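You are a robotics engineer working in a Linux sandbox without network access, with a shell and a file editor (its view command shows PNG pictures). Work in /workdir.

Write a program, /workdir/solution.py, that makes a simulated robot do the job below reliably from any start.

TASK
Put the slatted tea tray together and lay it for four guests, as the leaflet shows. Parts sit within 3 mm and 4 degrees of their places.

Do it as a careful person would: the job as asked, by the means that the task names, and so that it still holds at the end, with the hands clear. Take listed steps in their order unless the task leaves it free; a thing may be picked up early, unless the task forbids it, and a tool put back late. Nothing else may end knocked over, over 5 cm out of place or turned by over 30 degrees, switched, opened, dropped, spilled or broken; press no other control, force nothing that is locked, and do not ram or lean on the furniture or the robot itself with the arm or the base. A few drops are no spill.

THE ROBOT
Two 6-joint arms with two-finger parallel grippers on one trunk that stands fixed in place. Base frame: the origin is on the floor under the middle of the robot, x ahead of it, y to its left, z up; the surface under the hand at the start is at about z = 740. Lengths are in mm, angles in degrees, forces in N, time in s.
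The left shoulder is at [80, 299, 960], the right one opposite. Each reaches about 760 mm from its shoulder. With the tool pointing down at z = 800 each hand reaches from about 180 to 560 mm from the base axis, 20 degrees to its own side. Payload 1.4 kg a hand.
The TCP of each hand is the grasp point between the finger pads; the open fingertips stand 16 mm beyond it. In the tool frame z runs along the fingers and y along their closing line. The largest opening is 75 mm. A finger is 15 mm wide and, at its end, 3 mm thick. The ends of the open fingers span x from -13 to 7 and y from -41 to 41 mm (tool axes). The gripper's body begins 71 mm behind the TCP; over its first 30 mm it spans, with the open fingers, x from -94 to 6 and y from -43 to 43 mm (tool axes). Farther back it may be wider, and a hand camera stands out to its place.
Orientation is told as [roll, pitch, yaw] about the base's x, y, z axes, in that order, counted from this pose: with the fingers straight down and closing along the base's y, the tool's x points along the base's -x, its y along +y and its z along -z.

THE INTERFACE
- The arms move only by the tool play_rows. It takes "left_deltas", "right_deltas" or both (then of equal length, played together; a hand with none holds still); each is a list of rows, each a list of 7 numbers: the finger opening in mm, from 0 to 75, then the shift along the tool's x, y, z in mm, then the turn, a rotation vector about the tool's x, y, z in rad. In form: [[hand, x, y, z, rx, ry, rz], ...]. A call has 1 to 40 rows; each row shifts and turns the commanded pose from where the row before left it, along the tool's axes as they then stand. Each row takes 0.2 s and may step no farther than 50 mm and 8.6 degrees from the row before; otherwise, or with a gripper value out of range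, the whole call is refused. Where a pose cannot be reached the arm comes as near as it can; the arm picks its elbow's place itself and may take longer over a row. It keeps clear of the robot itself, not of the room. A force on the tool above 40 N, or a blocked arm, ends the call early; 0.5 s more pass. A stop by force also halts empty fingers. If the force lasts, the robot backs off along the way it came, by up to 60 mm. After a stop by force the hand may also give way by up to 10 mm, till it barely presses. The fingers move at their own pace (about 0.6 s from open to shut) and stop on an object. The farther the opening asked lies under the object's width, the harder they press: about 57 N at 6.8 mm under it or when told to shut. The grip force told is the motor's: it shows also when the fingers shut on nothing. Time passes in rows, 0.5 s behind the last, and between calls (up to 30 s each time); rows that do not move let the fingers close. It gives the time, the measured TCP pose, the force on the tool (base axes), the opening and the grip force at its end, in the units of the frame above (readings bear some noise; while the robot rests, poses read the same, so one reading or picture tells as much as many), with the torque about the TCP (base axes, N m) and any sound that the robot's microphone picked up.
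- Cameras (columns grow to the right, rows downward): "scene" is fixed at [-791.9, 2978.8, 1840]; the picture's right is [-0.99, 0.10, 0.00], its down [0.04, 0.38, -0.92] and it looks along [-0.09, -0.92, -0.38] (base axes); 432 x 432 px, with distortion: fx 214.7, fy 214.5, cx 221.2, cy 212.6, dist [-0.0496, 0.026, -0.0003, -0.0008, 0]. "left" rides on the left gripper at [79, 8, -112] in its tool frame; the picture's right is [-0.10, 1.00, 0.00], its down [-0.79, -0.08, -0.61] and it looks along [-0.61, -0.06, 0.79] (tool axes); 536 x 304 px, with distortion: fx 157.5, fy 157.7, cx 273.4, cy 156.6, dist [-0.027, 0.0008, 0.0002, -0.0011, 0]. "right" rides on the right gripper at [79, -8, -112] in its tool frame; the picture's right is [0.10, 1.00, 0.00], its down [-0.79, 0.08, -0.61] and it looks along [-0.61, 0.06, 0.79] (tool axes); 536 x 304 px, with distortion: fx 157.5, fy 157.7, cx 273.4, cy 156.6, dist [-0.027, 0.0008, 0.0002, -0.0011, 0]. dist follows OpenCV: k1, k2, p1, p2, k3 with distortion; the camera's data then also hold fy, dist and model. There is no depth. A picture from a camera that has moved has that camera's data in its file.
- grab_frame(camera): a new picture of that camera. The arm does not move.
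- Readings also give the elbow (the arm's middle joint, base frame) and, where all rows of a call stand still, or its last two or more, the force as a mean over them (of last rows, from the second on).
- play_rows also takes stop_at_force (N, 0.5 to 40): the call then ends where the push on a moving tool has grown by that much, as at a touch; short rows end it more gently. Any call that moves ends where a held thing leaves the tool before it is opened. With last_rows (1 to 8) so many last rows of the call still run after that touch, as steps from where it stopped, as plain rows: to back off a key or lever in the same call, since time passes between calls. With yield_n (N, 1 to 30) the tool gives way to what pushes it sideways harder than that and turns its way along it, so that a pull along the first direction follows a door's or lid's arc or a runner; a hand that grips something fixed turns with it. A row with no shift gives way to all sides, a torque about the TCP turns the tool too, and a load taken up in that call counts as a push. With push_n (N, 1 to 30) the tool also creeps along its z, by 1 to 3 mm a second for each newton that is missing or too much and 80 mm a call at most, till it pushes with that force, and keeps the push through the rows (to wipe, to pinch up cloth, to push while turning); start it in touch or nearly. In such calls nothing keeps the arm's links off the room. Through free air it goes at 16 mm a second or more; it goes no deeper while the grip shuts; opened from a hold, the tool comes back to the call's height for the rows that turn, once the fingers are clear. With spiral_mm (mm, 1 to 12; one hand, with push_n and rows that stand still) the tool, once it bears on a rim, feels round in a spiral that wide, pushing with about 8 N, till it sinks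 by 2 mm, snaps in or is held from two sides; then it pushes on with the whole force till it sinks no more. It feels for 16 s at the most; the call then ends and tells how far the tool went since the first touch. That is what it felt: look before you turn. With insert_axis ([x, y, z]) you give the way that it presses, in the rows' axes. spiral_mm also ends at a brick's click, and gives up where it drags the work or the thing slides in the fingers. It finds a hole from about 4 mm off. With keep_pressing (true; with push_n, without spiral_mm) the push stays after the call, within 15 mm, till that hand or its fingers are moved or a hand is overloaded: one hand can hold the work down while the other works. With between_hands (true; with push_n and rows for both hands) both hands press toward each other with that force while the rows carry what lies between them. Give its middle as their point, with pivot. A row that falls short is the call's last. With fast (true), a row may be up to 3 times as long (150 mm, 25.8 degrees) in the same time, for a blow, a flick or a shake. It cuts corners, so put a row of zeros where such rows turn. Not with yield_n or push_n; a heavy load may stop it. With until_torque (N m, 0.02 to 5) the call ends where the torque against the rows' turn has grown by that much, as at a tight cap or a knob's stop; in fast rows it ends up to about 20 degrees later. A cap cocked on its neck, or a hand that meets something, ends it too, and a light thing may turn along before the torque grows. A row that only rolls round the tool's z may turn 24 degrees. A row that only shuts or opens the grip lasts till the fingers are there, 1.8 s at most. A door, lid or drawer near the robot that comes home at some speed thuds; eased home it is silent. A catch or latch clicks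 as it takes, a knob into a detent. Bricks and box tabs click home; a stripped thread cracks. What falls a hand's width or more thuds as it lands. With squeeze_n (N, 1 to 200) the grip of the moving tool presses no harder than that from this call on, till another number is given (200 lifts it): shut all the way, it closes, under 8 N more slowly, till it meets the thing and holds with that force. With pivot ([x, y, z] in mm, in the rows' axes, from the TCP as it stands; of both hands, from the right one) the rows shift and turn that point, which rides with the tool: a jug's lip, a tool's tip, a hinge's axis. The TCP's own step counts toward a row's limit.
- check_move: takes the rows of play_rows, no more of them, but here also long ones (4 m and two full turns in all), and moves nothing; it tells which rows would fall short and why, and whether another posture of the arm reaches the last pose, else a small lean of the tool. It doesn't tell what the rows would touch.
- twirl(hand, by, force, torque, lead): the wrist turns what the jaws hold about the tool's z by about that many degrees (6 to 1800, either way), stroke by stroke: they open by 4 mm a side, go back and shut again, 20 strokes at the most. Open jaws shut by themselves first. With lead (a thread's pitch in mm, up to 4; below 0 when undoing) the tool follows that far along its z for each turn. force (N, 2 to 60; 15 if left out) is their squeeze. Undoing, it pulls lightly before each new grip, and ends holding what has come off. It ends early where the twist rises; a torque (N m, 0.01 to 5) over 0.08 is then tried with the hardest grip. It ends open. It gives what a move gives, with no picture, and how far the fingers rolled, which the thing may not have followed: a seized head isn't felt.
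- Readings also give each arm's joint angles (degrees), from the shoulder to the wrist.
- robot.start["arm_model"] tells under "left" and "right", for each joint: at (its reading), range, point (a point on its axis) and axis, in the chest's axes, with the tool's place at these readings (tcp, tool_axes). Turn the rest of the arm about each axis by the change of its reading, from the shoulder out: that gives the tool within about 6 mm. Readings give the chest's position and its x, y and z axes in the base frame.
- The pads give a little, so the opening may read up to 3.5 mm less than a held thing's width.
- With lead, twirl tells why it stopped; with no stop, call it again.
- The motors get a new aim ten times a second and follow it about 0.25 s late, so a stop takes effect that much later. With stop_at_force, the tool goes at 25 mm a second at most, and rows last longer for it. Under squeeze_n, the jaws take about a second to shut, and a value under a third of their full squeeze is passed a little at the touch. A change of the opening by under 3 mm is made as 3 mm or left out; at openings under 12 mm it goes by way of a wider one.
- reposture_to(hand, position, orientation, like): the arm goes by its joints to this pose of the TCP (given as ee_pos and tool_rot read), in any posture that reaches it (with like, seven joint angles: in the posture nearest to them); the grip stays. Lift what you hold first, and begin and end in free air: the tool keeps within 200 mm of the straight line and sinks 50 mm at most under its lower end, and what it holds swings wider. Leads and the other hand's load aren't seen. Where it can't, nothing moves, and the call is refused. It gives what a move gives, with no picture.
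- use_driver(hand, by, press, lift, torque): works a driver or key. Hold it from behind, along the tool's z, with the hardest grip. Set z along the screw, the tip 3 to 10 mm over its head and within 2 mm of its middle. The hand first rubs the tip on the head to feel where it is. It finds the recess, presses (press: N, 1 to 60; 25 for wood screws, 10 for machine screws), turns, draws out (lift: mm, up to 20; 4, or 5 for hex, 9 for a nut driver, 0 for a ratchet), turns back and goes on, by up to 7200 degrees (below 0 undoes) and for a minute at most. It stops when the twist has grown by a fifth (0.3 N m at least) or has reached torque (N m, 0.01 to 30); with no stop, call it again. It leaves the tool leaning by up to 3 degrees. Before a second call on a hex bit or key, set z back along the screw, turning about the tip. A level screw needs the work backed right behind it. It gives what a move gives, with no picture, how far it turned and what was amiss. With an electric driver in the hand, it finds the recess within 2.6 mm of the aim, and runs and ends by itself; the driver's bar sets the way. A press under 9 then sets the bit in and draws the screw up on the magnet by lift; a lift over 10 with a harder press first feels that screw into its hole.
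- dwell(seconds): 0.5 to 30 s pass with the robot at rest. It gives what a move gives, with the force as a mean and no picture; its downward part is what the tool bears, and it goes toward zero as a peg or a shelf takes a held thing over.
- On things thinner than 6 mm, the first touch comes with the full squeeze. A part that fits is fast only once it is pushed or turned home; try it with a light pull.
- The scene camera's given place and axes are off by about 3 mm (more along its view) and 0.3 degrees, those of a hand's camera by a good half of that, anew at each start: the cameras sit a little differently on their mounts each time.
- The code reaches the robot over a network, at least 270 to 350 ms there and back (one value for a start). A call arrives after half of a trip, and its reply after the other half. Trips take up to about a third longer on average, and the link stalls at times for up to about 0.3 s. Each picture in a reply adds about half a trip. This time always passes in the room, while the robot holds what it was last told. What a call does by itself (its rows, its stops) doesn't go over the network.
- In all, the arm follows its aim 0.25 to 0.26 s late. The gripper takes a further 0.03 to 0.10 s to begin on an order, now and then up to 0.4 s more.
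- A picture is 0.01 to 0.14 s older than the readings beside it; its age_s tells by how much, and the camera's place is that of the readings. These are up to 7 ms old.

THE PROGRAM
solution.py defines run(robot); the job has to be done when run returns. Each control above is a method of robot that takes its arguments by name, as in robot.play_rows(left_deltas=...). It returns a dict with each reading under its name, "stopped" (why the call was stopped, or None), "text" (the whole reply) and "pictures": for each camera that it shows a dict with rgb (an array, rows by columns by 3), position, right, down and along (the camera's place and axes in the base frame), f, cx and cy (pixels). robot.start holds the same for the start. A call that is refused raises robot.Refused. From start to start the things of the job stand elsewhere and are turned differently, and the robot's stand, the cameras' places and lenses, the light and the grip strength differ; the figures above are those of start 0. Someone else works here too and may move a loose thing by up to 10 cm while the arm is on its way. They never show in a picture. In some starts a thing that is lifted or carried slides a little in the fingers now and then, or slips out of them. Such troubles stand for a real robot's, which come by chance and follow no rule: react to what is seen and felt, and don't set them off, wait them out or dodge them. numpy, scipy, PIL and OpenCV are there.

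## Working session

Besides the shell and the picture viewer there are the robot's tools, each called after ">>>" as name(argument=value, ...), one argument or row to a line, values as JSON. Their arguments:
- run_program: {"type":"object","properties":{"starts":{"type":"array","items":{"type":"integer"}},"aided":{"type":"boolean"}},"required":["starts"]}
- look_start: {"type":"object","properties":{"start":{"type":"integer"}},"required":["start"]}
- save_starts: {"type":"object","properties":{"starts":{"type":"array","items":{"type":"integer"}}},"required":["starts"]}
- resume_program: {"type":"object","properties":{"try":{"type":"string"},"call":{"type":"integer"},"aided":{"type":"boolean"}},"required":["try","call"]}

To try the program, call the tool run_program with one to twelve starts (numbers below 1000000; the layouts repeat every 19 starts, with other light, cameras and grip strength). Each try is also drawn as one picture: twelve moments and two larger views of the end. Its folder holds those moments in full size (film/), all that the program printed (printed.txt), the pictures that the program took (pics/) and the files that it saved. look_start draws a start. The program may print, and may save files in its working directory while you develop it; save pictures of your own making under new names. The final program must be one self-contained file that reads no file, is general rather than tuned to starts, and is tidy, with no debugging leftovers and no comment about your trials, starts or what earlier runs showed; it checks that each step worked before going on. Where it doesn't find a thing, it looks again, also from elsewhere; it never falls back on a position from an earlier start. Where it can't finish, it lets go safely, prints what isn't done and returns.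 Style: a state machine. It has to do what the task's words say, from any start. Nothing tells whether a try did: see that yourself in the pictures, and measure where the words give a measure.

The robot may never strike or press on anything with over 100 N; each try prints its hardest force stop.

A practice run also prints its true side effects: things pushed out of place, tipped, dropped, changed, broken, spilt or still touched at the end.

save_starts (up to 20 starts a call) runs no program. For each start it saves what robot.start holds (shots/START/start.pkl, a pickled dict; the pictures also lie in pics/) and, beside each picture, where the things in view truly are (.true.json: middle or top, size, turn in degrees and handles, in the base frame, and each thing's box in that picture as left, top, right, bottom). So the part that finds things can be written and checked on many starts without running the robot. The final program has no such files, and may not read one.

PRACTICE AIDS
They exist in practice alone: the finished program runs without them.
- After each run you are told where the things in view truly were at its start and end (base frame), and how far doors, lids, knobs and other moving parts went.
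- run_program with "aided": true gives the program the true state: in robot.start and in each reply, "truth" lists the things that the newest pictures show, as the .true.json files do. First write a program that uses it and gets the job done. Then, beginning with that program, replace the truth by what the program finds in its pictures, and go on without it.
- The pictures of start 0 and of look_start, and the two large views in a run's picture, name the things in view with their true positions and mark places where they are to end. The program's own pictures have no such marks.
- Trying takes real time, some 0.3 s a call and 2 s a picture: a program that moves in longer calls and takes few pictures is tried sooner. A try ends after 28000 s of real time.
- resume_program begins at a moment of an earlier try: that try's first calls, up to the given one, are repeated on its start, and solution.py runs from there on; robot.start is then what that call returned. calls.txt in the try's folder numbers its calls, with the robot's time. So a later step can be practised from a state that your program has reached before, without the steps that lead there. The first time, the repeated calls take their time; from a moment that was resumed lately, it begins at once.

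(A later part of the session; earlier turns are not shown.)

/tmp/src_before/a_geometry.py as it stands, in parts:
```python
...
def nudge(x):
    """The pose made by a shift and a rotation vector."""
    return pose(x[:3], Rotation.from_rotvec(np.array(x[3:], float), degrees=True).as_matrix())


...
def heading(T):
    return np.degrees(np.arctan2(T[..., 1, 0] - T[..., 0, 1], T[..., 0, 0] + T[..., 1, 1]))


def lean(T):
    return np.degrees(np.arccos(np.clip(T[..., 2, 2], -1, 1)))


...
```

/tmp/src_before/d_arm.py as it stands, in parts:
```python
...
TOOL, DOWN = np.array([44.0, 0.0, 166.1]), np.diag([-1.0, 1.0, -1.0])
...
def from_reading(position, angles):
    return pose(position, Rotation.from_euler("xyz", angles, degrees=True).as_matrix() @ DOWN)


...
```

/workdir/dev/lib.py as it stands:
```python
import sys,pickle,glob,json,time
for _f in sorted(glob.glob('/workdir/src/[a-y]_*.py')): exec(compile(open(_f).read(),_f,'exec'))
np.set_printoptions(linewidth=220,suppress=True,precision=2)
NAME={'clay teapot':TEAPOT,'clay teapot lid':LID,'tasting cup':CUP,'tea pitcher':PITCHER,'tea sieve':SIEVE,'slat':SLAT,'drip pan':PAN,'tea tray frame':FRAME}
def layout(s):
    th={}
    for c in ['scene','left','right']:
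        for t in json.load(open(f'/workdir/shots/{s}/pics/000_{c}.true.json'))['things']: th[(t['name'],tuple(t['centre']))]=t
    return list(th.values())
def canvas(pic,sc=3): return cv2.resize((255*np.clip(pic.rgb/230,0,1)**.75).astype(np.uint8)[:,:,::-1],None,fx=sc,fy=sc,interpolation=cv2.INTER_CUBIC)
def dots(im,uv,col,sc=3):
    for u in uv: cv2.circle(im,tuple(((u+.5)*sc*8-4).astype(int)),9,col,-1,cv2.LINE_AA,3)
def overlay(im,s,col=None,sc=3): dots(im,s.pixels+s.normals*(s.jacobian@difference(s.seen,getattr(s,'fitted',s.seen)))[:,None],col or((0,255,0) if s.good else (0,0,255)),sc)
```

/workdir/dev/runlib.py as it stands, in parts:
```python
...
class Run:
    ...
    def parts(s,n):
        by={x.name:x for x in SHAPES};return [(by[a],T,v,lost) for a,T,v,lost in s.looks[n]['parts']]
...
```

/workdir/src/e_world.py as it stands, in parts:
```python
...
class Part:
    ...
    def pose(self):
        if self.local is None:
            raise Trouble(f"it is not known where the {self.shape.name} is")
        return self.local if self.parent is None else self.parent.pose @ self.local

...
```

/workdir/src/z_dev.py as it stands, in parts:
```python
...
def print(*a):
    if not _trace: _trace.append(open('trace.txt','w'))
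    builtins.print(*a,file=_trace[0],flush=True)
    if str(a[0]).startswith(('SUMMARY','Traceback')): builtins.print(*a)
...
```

```bash
cd /workdir; cat dev/st.py; cut -c1-220 runs/024_start3/trace.txt | sed -n '/reach slat 1/,$p' | head -120
```

```text
import sys,re
# compact state listing: st.py RUN [from_time] [to_time]
f=f'/workdir/runs/{sys.argv[1]}/trace.txt';a=float(sys.argv[2]) if len(sys.argv)>2 else 0;b=float(sys.argv[3]) if len(sys.argv)>3 else 1e9
t=0;n=0;line='';looks=0
def flush():
    global line
    if line: print(line)
    line=''
for l in open(f):
    if 'stops so far' in l and 'stopped' not in l or 'was stopped' in l: continue
    l=l.rstrip();m=re.match(r'\s*(\d+)s (\w+) ?(.*)',l)
    if m: t=int(m[1])
    k=re.match(r'\s*(\d+) [lr] see',l)
    if k: n=int(k[1])
    if not a<=t<=b: continue
    if m:
        if m[2]=='reach': flush();line=f'{t}s #{n} '+re.sub(r'\s+',' ',m[3])+' |'
        else: line+=f' {m[2]}'
    elif k: line+='.' if 'P' in l.split('see')[1][:8] else '-'
    else: line+=' !'+l.strip()[:110]+'!'
flush()
   143s reach slat 1 left fam 0 at [ 224.8 -202.2  740. ] lean 0 tilt 10 to ('slat 1', array([538.1,  81.4]))
     88 l see  7  P1.00   grasp [ 3.9 -4.4 52.   0.5 -1.  -0.2] M[ 224.6 -202.1  746. ] L0 T[236.0, -198.0, 746.0] -44.0 0
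   152s grasp 
     90 l see  8  P1.00   grasp [ 1.4 -0.1 15.2  0.1 -0.6 -0.1] M[ 224.4 -202.2  746. ] L0 T[236.0, -198.0, 746.0] -44.0 0
     92 l see  8  P1.00   grasp [ 0.4  3.  -0.9 -0.6 -0.1  0. ] M[ 224.4 -202.2  746.1] L0 T[236.0, -198.0, 746.0] -44.0 0
     95 l see  8  P0.98   grasp [ 4.6 -6.1  6.9  1.5  0.7 -0.3] M[ 224.4 -202.2  746.1] L0 T[236.0, -198.0, 746.0] -44.0 0
     98 l see  8  P1.00   grasp [-0.9  1.2 -2.6 -0.3 -0.2  0.1] M[ 224.3 -202.3  746.1] L0 T[236.0, -198.0, 746.0] -44.0 0
    101 l see  8  P1.00   grasp [ 0.6 -1.2  1.2  0.3  0.3 -0.2] M[ 224.3 -202.3  746.1] L0 T[236.0, -198.0, 746.0] -44.0 0
   171s carry width 29.3
    104 l see  8  P1.00   inhand [-4.9 -0.   1.5 -0.   0.9  0.8]
   TEXT 105 ['stopped in row 29 (left hand): the held thing left the tool; the commanded pose is now the measured one']
carry: the left arm was stopped: stopped in row 29 (left hand): the held thing left the tool; the commanded pose is now the measured one
   179s recover 
   182s search 
    112 r see  7F -- ['slat'] 
    114 r see  8F -- ['slat'] 
    116 r see  7F -- ['slat'] 
    119 l see  6F -- ['slat'] 
    121 l see  6F -- ['slat'] 
    123 l see  4F -- ['slat'] 
    125 l see  2F -- ['slat'] 
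    127 l see  0  -- ['slat'] 
    129 l see  0  -- ['slat'] 
    132 r see  2F P0.85  
    134 r see  7F -- ['slat'] 
    136 r see  8F -- ['slat'] 
    138 r see  4F -- ['slat'] 
    140 r see  2  -- ['slat'] 
    142 r see  0  -- ['slat'] 
no way to take the slat to its place
   250s search 
    144 r see  5F -- ['slat', 'slat']  M[ 340.  -247.6  746.1] L0 T[354.0, -240.0, 746.0] -49.0 0
    146 r see  5F P1.00 ['slat']  M[ 340.8 -247.6  746. ] L0 T[354.0, -240.0, 746.0] -49.0 0
    148 r see  7F P1.00 ['slat']  M[ 340.9 -247.4  746. ] L0 T[354.0, -240.0, 746.0] -49.0 0
    151 l see  6F P1.00 ['slat']  M[ 340.9 -247.5  746. ] L0 T[354.0, -240.0, 746.0] -49.0 0
    153 l see  6F P0.87 ['slat']  M[ 340.9 -247.5  746. ] L0 T[354.0, -240.0, 746.0] -49.0 0
    155 l see  2F -- ['slat']  M[ 340.9 -247.4  746. ] L0 T[354.0, -240.0, 746.0] -49.0 0
    157 l see  0  -- ['slat']  M[ 340.9 -247.4  746. ] L0 T[354.0, -240.0, 746.0] -49.0 0
    159 l see  0  -- ['slat']  M[ 340.9 -247.4  746. ] L0 T[354.0, -240.0, 746.0] -49.0 0
    161 l see  0  -- ['slat']  M[ 340.9 -247.4  746. ] L0 T[354.0, -240.0, 746.0] -49.0 0
    164 r see  1F -- ['slat'] 
    166 r see  3F -- ['slat'] 
    168 r see  6F --  
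    170 r see  2  --  
    172 r see  0  --  
    174 r see  0  --  
   316s reach slat 1 right fam 8 at [ 631.4 -306.1  797.7] lean 52 tilt 40 to None
    176 r see  5F -- ['slat']  grasp [14.8 50.7 71.4  0.7  0.6 -0.6]
   325s reach slat 1 right fam 0 at [ 329.  -182.9  740. ] lean 0 tilt 0 to ('table', array([ 305., -165.]))
    178 r see  8F P0.93 ['slat']  est [-29.8   3.4  -0. ] yaw -18.3 lean 0.1 grasp [ 2.7  4.5 52.5 -0.8 -0.1  0.5] M[ 329.1 -182.8  746. ] L0 T[342.0, -176.0, 746.0] -47.0 0
   330s grasp 
    180 r see  8F P0.94 ['slat']  est [-29.8   3.4  -0. ] yaw -18.3 lean 0.1 grasp [-0.2 -0.4 15.8  0.1 -0.4 -0.3] M[ 329.1 -182.8  746. ] L0 T[342.0, -176.0, 746.0] -47.0 0
    182 r see  9F P0.93   est [-29.6   3.7  -0. ] yaw -18.3 lean 0.1 grasp [ 0.4  2.2  8.4 -0.2  0.1  0.2] M[ 328.8 -183.   746. ] L0 T[342.0, -176.0, 746.0] -47.0 0
    185 r see  9F P0.96   est [-29.6   3.7  -0. ] yaw -18.4 lean 0.1 grasp [-0.   1.6  8.2 -0.1 -0.  -0.1] M[ 328.8 -183.   746. ] L0 T[342.0, -176.0, 746.0] -47.0 0
    188 r see  9F P0.93   est [-29.6   3.7  -0. ] yaw -18.4 lean 0.1 grasp [-0.1  1.2  8.1 -0.  -0.  -0.1] M[ 328.8 -183.   746. ] L0 T[342.0, -176.0, 746.0] -47.0 0
    191 r see  9F P0.94   est [-29.6   3.7  -0. ] yaw -18.4 lean 0.1 grasp [-0.3  0.7  8.1  0.1 -0.2 -0. ] M[ 328.8 -183.   746. ] L0 T[342.0, -176.0, 746.0] -47.0 0
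   348s carry width 29.1
    194 r see  8F P0.89   est [-29.7  -0.6  27.1] yaw -18.2 lean 0.6 inhand [ 0.9  0.   2.4 -0.   0.7  0. ]
    196 r see  7  P1.00   est [-4.1 -4.2 25.1] yaw -0.4 lean 14.4 inhand [-0.4 -0.5 -0.5 -1.3 14.5  0.3]
   352s carry width 29.3
    197 r see  7  P1.00   est [-4.1 -4.1 25.8] yaw -0.5 lean 16.1 inhand [-0.9 -0.3  0.2 -0.9 16.3  0.1]
    199 r see  8F P1.00   est [ 1.3 -3.9 23.6] yaw 0.0 lean 12.1 inhand [-0.8 -0.6 -2.4 -2.2 28.6 -0. ]
   355s carry width 29.3
    200 r see  8F P1.00   est [ 1.3 -3.4 24.4] yaw -0.1 lean 14.3 inhand [-2.  -0.5 -1.4 -1.8 30.8 -0. ]
   355s put_aside 
   355s carry width 29.3
    201 r see  8F P1.00   inhand [-2.6 -0.4 -0.6 -1.5 32.2 -0. ]
    203 r see  8F P1.00   est [ 1.1  5.2 29.5] yaw -0.5 lean 2.1 inhand [-3.1 -0.3 -0.1 -1.3 33.1 -0. ]
   359s set_aside 
    205 r see  8F P1.00   est [ 2.1  3.5 34.6] yaw -0.2 lean 0.9 inhand [-3.4 -0.2  0.4 -1.2 33.7 -0. ]
   365s check width 32.1
    209 r see  9F P0.55   est [-7.9 11.5  0. ] yaw 7.7 lean 0.0 M[ 243.9 -181.1  746. ] L0 T[254.0, -186.0, 760.0] -22.0 21
    211 r see 10F P0.92   est [-8.9 11.  -0. ] yaw 9.0 lean 0.0 M[ 242.8 -181.   746. ] L0 T[254.0, -186.0, 760.0] -22.0 21
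   375s reach slat 1 left fam 0 at [ 242.8 -181.   740. ] lean 0 tilt 10 to ('slat 1', array([537.5,  81.7]))
    214 l see  6  -- ['slat']  grasp [11.   0.5 50.6  0.1 -0.1 -0.2] M[ 242.8 -181.   746. ] L0 T[254.0, -186.0, 760.0] -22.0 21
   391s reach slat 1 right fam 0 at [ 340.3 -247.1  739.9] lean 0 tilt 0 to ('table', array([ 365., -165.]))
    217 r see  6F P0.93 ['slat', 'slat']  grasp [-7.5 -1.7 48.1  1.2 -0.9  0. ] M[ 340.3 -247.1  745.9] L0 T[354.0, -240.0, 746.0] -49.0 0
   395s grasp 
    219 r see  5F P0.93 ['slat', 'slat']  grasp [-1.6 -1.  11.6  0.5 -0.4  0.1] M[ 340.3 -247.1  745.9] L0 T[354.0, -240.0, 746.0] -49.0 0
    222 r see  5F P0.93 ['slat', 'slat']  grasp [-0.4 -0.8 13.9  0.1 -0.2  0.2] M[ 340.3 -247.1  746. ] L0 T[354.0, -240.0, 746.0] -49.0 0
    224 r see  5F P0.88 ['slat', 'slat']  grasp [ 0.4 -0.4 -0.   0.   0.   0.1] M[ 340.3 -247.   746. ] L0 T[354.0, -240.0, 746.0] -49.0 0
   408s carry width 29.1
    227 r see  6F P0.93 ['slat', 'slat']  inhand [0.3 0.2 1.  0.2 0.1 0.2]
    229 r see  6F P0.89 ['slat', 'slat']  est [-6.7  4.  33.2] yaw 0.4 lean 18.7 inhand [  3.7   0.4   2.3   1.6 -17.2  -0.2]
   414s carry width 29.3
    230 r see  7F P0.89 ['slat', 'slat']  est [-6.8  3.8 33.5] yaw 0.5 lean 18.9 inhand [  3.7   0.3   2.5   1.5 -17.3  -0.1]
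   414s put_aside 
   414s give_up 
   421s finish 
Not done: slat 1, slat 2, slat 3, slat 4, slat 5, slat 6, pitcher, teapot, sieve, lid, cup 1, cup 2, cup 3, cup 4
SUMMARY troubles 2 states 46 [('slat 1', 0), ('slat 2', 0), ('slat 3', 0), ('slat 4', 0), ('slat 5', 0), ('slat 6', 0), ('pitcher', 0), ('teapot', 0), ('sieve', 0), ('lid', 0), ('cup 1', 0), ('cup 2', 0), ('cup 3', 0), (
```

```bash
cd /workdir; cut -c1-200 runs/024_start2/trace.txt | tail -60; cut -c1-200 runs/024_start2/trace.txt | grep -E 'reach|no way'
```

```text
    289 l see  8F P0.82   est [-0.1 -1.7 15.8] yaw -0.1 lean 0.7 TRUE [-1. -1. 14.] yaw 0.0 tilt 1 inhand [-0.8 -0.2  1.9 -0.5  0.6 -0. ]
    292 l see  8F P0.84   est [ 0.1 -0.1 14.6] yaw 0.1 lean 1.1 TRUE [ 0.  0. 13.] yaw 0.0 tilt 0 inhand [-0.9 -0.2  1.8 -0.4  1.7  0. ]
    294 l see  8F P0.96   est [0.1 0.3 1.6] yaw -0.1 lean 0.4 TRUE [0. 1. 1.] yaw 0.0 tilt 1 inhand [-1.2 -0.2  1.1 -0.3  1.  -0. ]
   412s check width 31.9
    298 l see  9F P0.99   est [0.  0.4 0.4] yaw -0.1 lean 0.3 TRUE [0. 1. 0.] yaw 0.0 tilt 0 M[368.4 318.7 782.8] L0 T[371.0, 330.0, 782.0] -90.0 0
    300 l see 10F P0.99   est [0.  0.5 0.1] yaw -0.1 lean 0.3 TRUE [0. 1. 0.] yaw 0.0 tilt 0 M[368.5 318.6 782.4] L0 T[371.0, 330.0, 782.0] -90.0 0
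   415s reach slat 5 left fam 1 at [573.8  65.3 739.9] lean 0 tilt 20 to ('table', array([515., 105.]))
    302 l see  2  P1.00 ['sieve']  grasp [ 16.2 -12.8  55.9   0.3  -0.6   0.2] M[573.8  65.3 745.9] L0 T[583.0, 84.0, 746.0] 1.0 0
   420s grasp 
    304 l see  2  P1.00 ['sieve']  grasp [ 5.7 -2.6 15.5 -0.  -0.4 -0.3] M[573.8  65.3 745.9] L0 T[583.0, 84.0, 746.0] 1.0 0
    306 l see  2  P1.00 ['sieve']  grasp [ 1.6  2.8  1.2 -0.6  0.  -0.1] M[573.8  65.3 745.9] L0 T[583.0, 84.0, 746.0] 1.0 0
    309 l see  2  P1.00 ['sieve']  grasp [ 4.  -6.2  2.1  1.3  0.6 -0.5] M[573.8  65.3 745.9] L0 T[583.0, 84.0, 746.0] 1.0 0
    312 l see  2  P1.00 ['sieve']  grasp [-0.   1.1  1.4 -0.2 -0.1  0.1] M[573.8  65.4 745.9] L0 T[583.0, 84.0, 746.0] 1.0 0
   436s carry width 29.6
    316 l see  2  P0.99 ['sieve']  inhand [ 0.  -2.2 -1.1 -7.8  0.3  2.6]
    318 l see  2  P0.95 ['sieve']  est [ 0.5 -0.8 23.4] yaw -0.1 lean 0.6 inhand [ 0.  -2.2 -1.1 -8.   0.4  2.6]
   439s set_aside 
    320 l see  2  P1.00 ['sieve']  est [ 2.7 -0.5  7.6] yaw 0.2 lean 0.5 inhand [ 0.  -2.2 -1.  -8.   0.3  2.6]
    323 l see  2  P1.00 ['sieve']  est [-2.3 -0.4  8.6] yaw -0.0 lean 0.6 inhand [ 0.  -2.2 -1.  -8.   0.3  2.6]
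    325 l see  3F P1.00 ['sieve']  est [1.6 1.2 0.1] yaw 0.4 lean 0.8 inhand [ 0.  -2.2 -1.  -8.   0.4  2.5]
   452s check width 31.5
    329 l see  4F P1.00 ['sieve']  est [1.6 1.4 0. ] yaw 0.0 lean 0.1 M[513.  104.6 746. ] L0 T[522.0, 121.0, 746.0] -28.0 0
    331 l see  4F P0.93 ['sieve']  est [1.3 1.2 0. ] yaw -0.1 lean 0.1 M[513.3 104.6 746. ] L0 T[522.0, 121.0, 746.0] -28.0 0
   455s reach slat 5 left fam 0 at [513.3 104.6 740. ] lean 0 tilt 0 to ('slat 5', array([366.8, 279. ]))
    333 l see  3F P0.95 ['sieve']  grasp [ 1.1 -2.  57.4  0.2  0.4 -0. ] M[513.5 104.5 746. ] L0 T[522.0, 121.0, 746.0] -28.0 0
   458s grasp 
    335 l see  3F P0.97 ['sieve']  grasp [ 0.2  1.5 14.8 -0.1 -0.2  0. ] M[513.7 104.4 746. ] L0 T[522.0, 121.0, 746.0] -28.0 0
    337 l see  3F P0.79 ['sieve']  grasp [ 1.7  1.  -1.  -0.4  0.3 -0.3] M[513.7 104.4 746. ] L0 T[522.0, 121.0, 746.0] -28.0 0
    340 l see  3F P0.83 ['sieve']  grasp [-0.5 -0.8  1.   0.1  0.  -0. ] M[513.7 104.3 746. ] L0 T[522.0, 121.0, 746.0] -28.0 0
   470s carry width 29.3
    343 l see  3F P0.79 ['sieve']  inhand [ 0.6 -0.1  2.6  0.5  0.7 -0.1]
    345 l see  8F P0.78 ['sieve']  est [ 4.4 -0.3 34. ] yaw -0.6 lean 0.4 TRUE [ 4.  0. 35.] yaw 0.0 tilt 1 inhand [ 0.4 -0.   2.6  0.4  0.6 -0.1]
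   477s set_down 
    347 l see  8F P0.83 ['sieve']  est [-0.4 -0.1 15.9] yaw -0.0 lean 0.3 TRUE [-1.  0. 17.] yaw 0.0 tilt 1 inhand [ 0.3 -0.   2.7  0.3  0.5 -0.2]
    349 l see  9F P0.89 ['sieve']  est [-0.7 -2.1  7.6] yaw -0.0 lean 1.8 TRUE [-1. -1.  8.] yaw 0.0 tilt 3 inhand [ 0.4 -0.   2.7  0.2 -0.7 -0.2]
   482s feel_in 
    351 l see  9F P0.89 ['sieve']  est [-0.4 -2.3  5.2] yaw -0.1 lean 3.7 TRUE [-1. -1.  6.] yaw 0.0 tilt 4 inhand [ 0.6 -0.   3.2  0.2 -4.1 -0.2]
    353 l see  8F P0.81 ['sieve']  est [-0.5 -0.8 28.8] yaw 0.0 lean 3.1 TRUE [-1.  0. 29.] yaw 0.0 tilt 4 inhand [ 0.6 -0.1  3.7  0.2 -3.6 -0.1]
    355 l see  8F P0.80 ['sieve']  est [-0.5  1.5 19.5] yaw -0.0 lean 0.4 TRUE [-1.  2. 20.] yaw 0.0 tilt 1 inhand [ 0.5 -0.1  3.7  0.1 -4.1 -0.2]
    358 l see  8F P0.85 ['sieve']  est [-0.7 -0.  15.2] yaw 0.3 lean 0.5 TRUE [-1.  1. 15.] yaw 0.0 tilt 1 inhand [ 0.6 -0.1  4.   0.1 -3.4 -0.1]
    361 l see  8F P0.79 ['sieve']  est [-0.  -2.2 14.2] yaw 0.1 lean 0.1 TRUE [ 0. -2. 14.] yaw 0.0 tilt 1 inhand [ 0.6 -0.1  4.3  0.1 -3.2 -0.1]
    364 l see  8F P0.85 ['sieve']  est [-0.8  0.3 16.8] yaw -0.2 lean 0.4 TRUE [-1.  1. 16.] yaw 0.0 tilt 1 inhand [ 0.6 -0.1  4.5  0.2 -2.9 -0.1]
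    367 l see  8F P0.84 ['sieve']  est [ 0.3  2.6 17.7] yaw 0.3 lean 0.2 TRUE [ 0.  3. 17.] yaw 0.0 tilt 1 inhand [ 0.5 -0.1  4.5  0.1 -3.3 -0.1]
    370 l see  8F P0.86 ['sieve']  est [-1.  -0.9 15. ] yaw 0.1 lean 1.0 TRUE [-1. -1. 14.] yaw 0.0 tilt 2 inhand [ 0.6 -0.2  4.9  0.2 -2.2 -0. ]
    372 l see  9F P0.95 ['sieve']  est [0.3 0.2 0.5] yaw -0.0 lean 0.2 TRUE [0. 1. 0.] yaw 0.0 tilt 0 inhand [ 0.4 -0.1  4.4  0.2 -2.2 -0.1]
   516s check width 31.9
    376 l see  8F P0.99 ['sieve']  est [ 0.2  0.5 -0.2] yaw -0.1 lean 0.5 TRUE [0. 1. 0.] yaw 0.0 tilt 0 M[367.1 279.  782.2] L0 T[371.0, 290.0, 782.0] 90.0 0
    378 l see  9F P1.00   est [ 0.2  0.5 -0.5] yaw -0.1 lean 0.6 TRUE [0. 1. 0.] yaw 0.0 tilt 0 M[367.2 279.1 781.9] L0 T[371.0, 290.0, 782.0] 90.0 0
   520s reach slat 6 left fam 1 at [239.9 305.9 740.1] lean 0 tilt 0 to ('table', array([275., 135.]))
    380 l see  8F P0.97   grasp [ -0.  -10.7  55.6   0.2  -0.2   0.5] M[239.8 305.9 746. ] L0 T[243.0, 313.0, 746.0] 3.0 0
   524s grasp 
    382 l see  7F P0.84   grasp [-1.1 -1.  13.4 -0.5 -0.2 -0.2] M[239.8 305.9 746. ] L0 T[243.0, 313.0, 746.0] 3.0 0
    384 l see  7F P0.74   grasp [-0.6  1.  -0.7 -0.4 -0.1  0.1] M[239.7 306.  746. ] L0 T[243.0, 313.0, 746.0] 3.0 0
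   534s carry width 30.4
    388 l see  7F P0.97   inhand [-0.  -0.2  5.3  0.6  6.3 -0.6]
   534s put_aside 
   534s give_up 
   541s finish 
Not done: slat 6, pitcher, teapot, sieve, lid, cup 1, cup 2, cup 3, cup 4
SUMMARY troubles 0 states 68 [('slat 6', 0), ('pitcher', 0), ('teapot', 0), ('sieve', 0), ('lid', 0), ('cup 1', 0), ('cup 2', 0), ('cup 3', 0), ('cup 4', 0)] undone ['slat 6', 'pitcher', 'teapot', 'si
    46s reach drip pan left fam 0 at [359.2 580.5 740. ] lean 0 tilt 0 to ('drip pan', array([366.7, 340.4]))
   108s reach slat 1 left fam 0 at [283.4  70.2 740. ] lean 0 tilt 0 to ('slat 1', array([371.1, 439.6]))
   194s reach slat 2 left fam 0 at [393.5  71.8 740. ] lean 0 tilt 0 to ('slat 2', array([369.2, 400.2]))
   250s reach slat 3 left fam 0 at [452.9  80.9 740. ] lean 0 tilt 0 to ('slat 3', array([368.5, 359.9]))
   370s reach slat 4 left fam 0 at [517.4  90.9 740. ] lean 0 tilt 0 to ('slat 4', array([368.1, 318.6]))
   415s reach slat 5 left fam 1 at [573.8  65.3 739.9] lean 0 tilt 20 to ('table', array([515., 105.]))
   455s reach slat 5 left fam 0 at [513.3 104.6 740. ] lean 0 tilt 0 to ('slat 5', array([366.8, 279. ]))
   520s reach slat 6 left fam 1 at [239.9 305.9 740.1] lean 0 tilt 0 to ('table', array([275., 135.]))
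```

```bash
cd /workdir/dev; python3 runlib.py 024_start3 s 112 114 116 132; python3 - <<'EOF'
from off import *
R=Run('024_start3')
for n in (112,132,142,168): print(n,[(t['centre'],t['yaw'],t['tilt']) for t in R.looks[n]['truth'] if t['name']=='slat'],'\n   ',[(T[:3,3].round(),round(lean(T)),l) for s,T,v,l in R.parts(n) if s is SLAT])
EOF
```

```text
112 [([209.0, -121.0, 746.0], -52.0, 0), ([354.0, -141.0, 787.0], -135.0, 89), ([342.0, -176.0, 746.0], -47.0, 0), ([354.0, -240.0, 746.0], -49.0, 0), ([423.0, -276.0, 746.0], -47.0, 0), ([465.0, -411.0, 746.0], 32.0, 0)] 
    [(array([ 232., -207.,  740.]), 0, True), (array([ 341., -248.,  740.]), 0, False), (array([ 410., -284.,  740.]), 0, False), (array([ 449., -420.,  740.]), 0, False), (array([ 330., -184.,  740.]), 0, False), (array([ 198., -126.,  740.]), 0, False)]
132 [([209.0, -121.0, 746.0], -52.0, 0), ([354.0, -141.0, 787.0], -135.0, 89), ([342.0, -176.0, 746.0], -47.0, 0)] 
    [(array([344., -99., 854.]), 58, False), (array([ 340., -247.,  740.]), 0, False), (array([ 409., -284.,  740.]), 0, False), (array([ 448., -419.,  740.]), 0, False), (array([ 329., -183.,  740.]), 0, False), (array([ 197., -125.,  740.]), 0, False)]
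142 [] 
    [(array([344., -99., 854.]), 58, True), (array([ 340., -248.,  740.]), 0, False), (array([ 409., -284.,  740.]), 0, False), (array([ 448., -420.,  740.]), 0, False), (array([ 329., -183.,  740.]), 0, False), (array([ 197., -126.,  740.]), 0, False)]
168 [([423.0, -276.0, 746.0], -47.0, 0), ([465.0, -411.0, 746.0], 32.0, 0)] 
    [(array([ 631., -306.,  798.]), 52, False), (array([ 341., -247.,  740.]), 0, False), (array([ 409., -283.,  740.]), 0, False), (array([ 448., -419.,  740.]), 0, False), (array([ 329., -183.,  740.]), 0, False), (array([ 197., -125.,  740.]), 0, False)]
```

View /workdir/v/a.png

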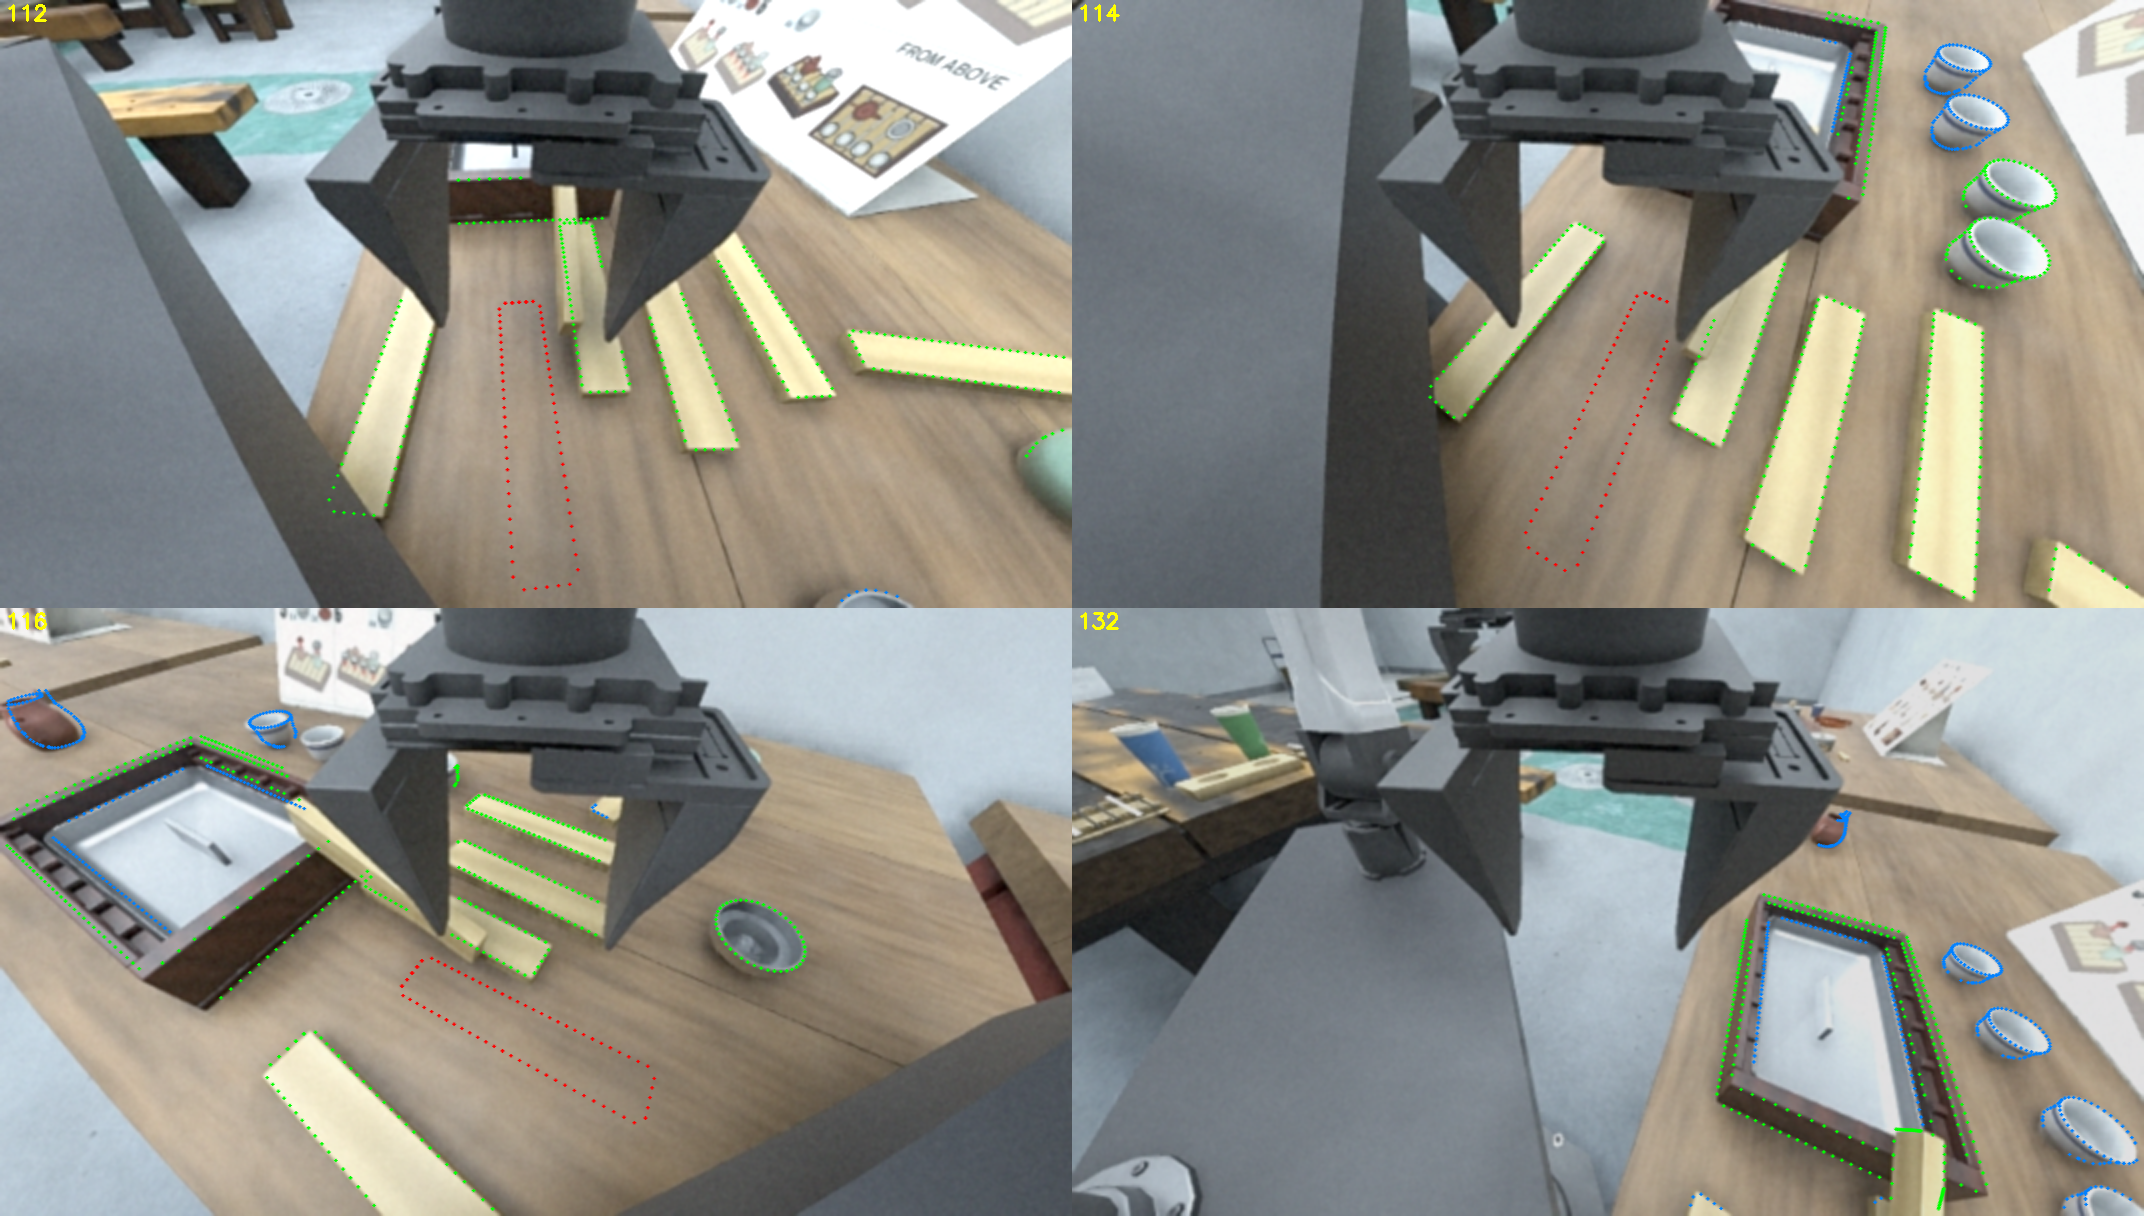

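```bash
cd /workdir/dev; cat moves.py | head -20; python3 - <<'EOF'
from off import *
R=Run('024_start3')
for i in range(101,110):
    c=R.calls[i];print(i+1,c[0],{k:(len(v) if k.endswith('deltas') else v) for k,v in c[1].items()},c[2].get('left_ee_pos'),c[2].get('left_tool_rot'),c[2].get('left_grip_width'),c[2].get('time'))
c=R.calls[104];T=from_reading(R.calls[102][2]['left_ee_pos'],R.calls[102][2]['left_tool_rot'])
for i,r in enumerate(c[1]['left_deltas']):
    T=T@nudge(np.r_[r[1:4],np.degrees(r[4:])]);print(i+1,T[:3,3].round(),round(heading(T@pose(R=DOWN))),end='; ')
print(c[2]['text'][-300:])
EOF
```

```text
from runlib import *
# things whose true pose changed between sightings, other than the one being handled
for name in sys.argv[1:]:
    L=pickle.load(open(f'/workdir/runs/{name}/log.pkl','rb'));known=[];print(name)
    for l in L['looks']:
        T=l['cam']@inverse(l['mount'])
        for t in l['truth'] or []:
            c=np.array(t['centre'],float);same=[k for k in known if k['name']==t['name']]
            held=length(c-T[:3,3])<(110 if t['name'] in('slat','drip pan') else 50) and l['state'] in('carry','set_down','feel_in','check') and l.get('part',t['name'] if NAME.get(t['name']) else None) in (t['name'],getattr(NAME.get(t['name']),'name',0))
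            if any(length(k['c']-c)<1.8 and abs(wrap(k['yaw']-t['yaw']))<2.5 for k in same): continue
            now=[np.array(u['centre']) for u in l['truth'] if u['name']==t['name']]
            cand=[k for k in same if not any(length(k['c']-u)<1.8 for u in now if u is not c and length(u-c)>0)]
            many=t['name'] in('slat','tasting cup')
            k=min(cand,key=lambda k:length(k['c']-c)-1000*(k['held'] and held),default=None)
            if k is None or many and len(same)<(6 if t['name']=='slat' else 4) and length(k['c']-c)>25 and not held: known.append(dict(name=t['name'],c=c,yaw=t['yaw'],n=l['n'],held=held));continue
            if not held: print(f"  {k['n']}..{l['n']} {l['state']} {t['name']} {k['c']} {k['yaw']} -> {c} {t['yaw']} tilt {t.get('tilt')}")
            k.update(c=c,yaw=t['yaw'],held=held)
        for k in known:
            if any(t['name']==k['name'] and length(k['c']-t['centre'])<1.8 for t in l['truth'] or []): k['n']=l['n']
102 play_rows {'left_deltas': 3, 'squeeze_n': 40} [276.6, -159.9, 763.8] [1.0, -11.6, -137.1] 29.3 168.6
103 play_rows {'left_deltas': 6} [276.4, -157.6, 796.2] [0.4, -11.4, -137.0] 29.3 170.6
104 grab_frame {'camera': 'left'} None None None None
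105 play_rows {'left_deltas': 40} [281.0, -166.2, 932.8] [6.8, -13.5, -138.3] 3.2 177.8
106 reposture_to {'hand': 'left', 'position': [281.0, -166.2, 932.8], 'orientation': [6.8, -13.5, -138.3], 'like': [65.74540262278573, 58.27083465093889, 0.0, 27.551714709720983, 83.47671322100774, 79.3013292540369, -70.74396324633983]} [280.7, -166.1, 929.4] [6.4, -13.4, -138.3] 0.0 178.9
107 play_rows {'left_deltas': 3} [280.8, -165.0, 926.7] [6.0, -13.3, -138.1] 45.6 180.5
108 reposture_to {'hand': 'left', 'position': [278.3, -159.6, 944.5], 'orientation': [6.0, -13.3, -138.1], 'like': [65.70316868678636, 58.93299098093168, 0.0, 23.33307512322788, 87.83415158562757, 79.25336901591533, -70.76369857310631]} [278.9, -160.0, 945.0] [6.2, -13.3, -138.1] 45.6 181.6
109 play_rows {'left_deltas': 40} [279.1, 498.2, 1012.1] [-0.8, -3.4, 29.5] 74.7 190.5
110 play_rows {'left_deltas': 5} [203.1, 518.2, 1007.6] [0.0, -2.2, 53.5] 74.7 192.3
1 [ 276. -157.  815.] -137; 2 [ 276. -157.  833.] -137; 3 [ 274. -152.  821.] -137; 4 [ 274. -153.  829.] -137; 5 [ 274. -153.  836.] -137; 6 [ 274. -153.  843.] -137; 7 [ 274. -153.  850.] -137; 8 [ 275. -154.  852.] -137; 9 [ 275. -154.  854.] -137; 10 [ 275. -155.  856.] -137; 11 [ 275. -156.  858.] -137; 12 [ 276. -156.  860.] -137; 13 [ 276. -157.  862.] -137; 14 [ 276. -157.  864.] -137; 15 [ 276. -158.  866.] -137; 16 [ 277. -158.  868.] -137; 17 [ 277. -159.  870.] -137; 18 [ 277. -159.  872.] -137; 19 [ 277. -160.  874.] -137; 20 [ 277. -160.  876.] -137; 21 [ 278. -161.  878.] -137; 22 [ 278. -161.  880.] -137; 23 [ 278. -161.  882.] -137; 24 [ 278. -162.  884.] -137; 25 [ 280. -165.  913.] -137; 26 [ 280. -167.  935.] -138; 27 [ 280. -167.  931.] -137; 28 [ 284. -165.  926.] -137; 29 [ 284. -163.  903.] -136; 30 [ 284. -162.  899.] -136; 31 [ 284.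 -162.  895.] -136; 32 [ 284. -161.  890.] -136; 33 [ 285. -160.  886.] -136; 34 [ 285. -160.  882.] -136; 35 [ 286. -158.  878.] -136; 36 [ 286. -158.  874.] -136; 37 [ 286. -157.  870.] -135; 38 [ 287. -156.  866.] -135; 39 [ 286. -155.  862.] -135; 40 [ 286. -154.  858.] -135; 
right_elbow: [86.9, -337.9, 1222.9]
left joints allow a turn about the tool's z of: [40.0, 0.0]
chest position: [-0.1, -0.0, 960.0]
chest axes: [[1.0, 0.0, 0.0], [0.0, 1.0, 0.0], [0.0, 0.0, 1.0]]
stopped in row 29 (left hand): the held thing left the tool; the commanded pose is now the measured one
```

```bash
cd /workdir/dev; python3 runlib.py 024_start3 s- 119 121 134 136 146 166
```

```text
(no output)
```

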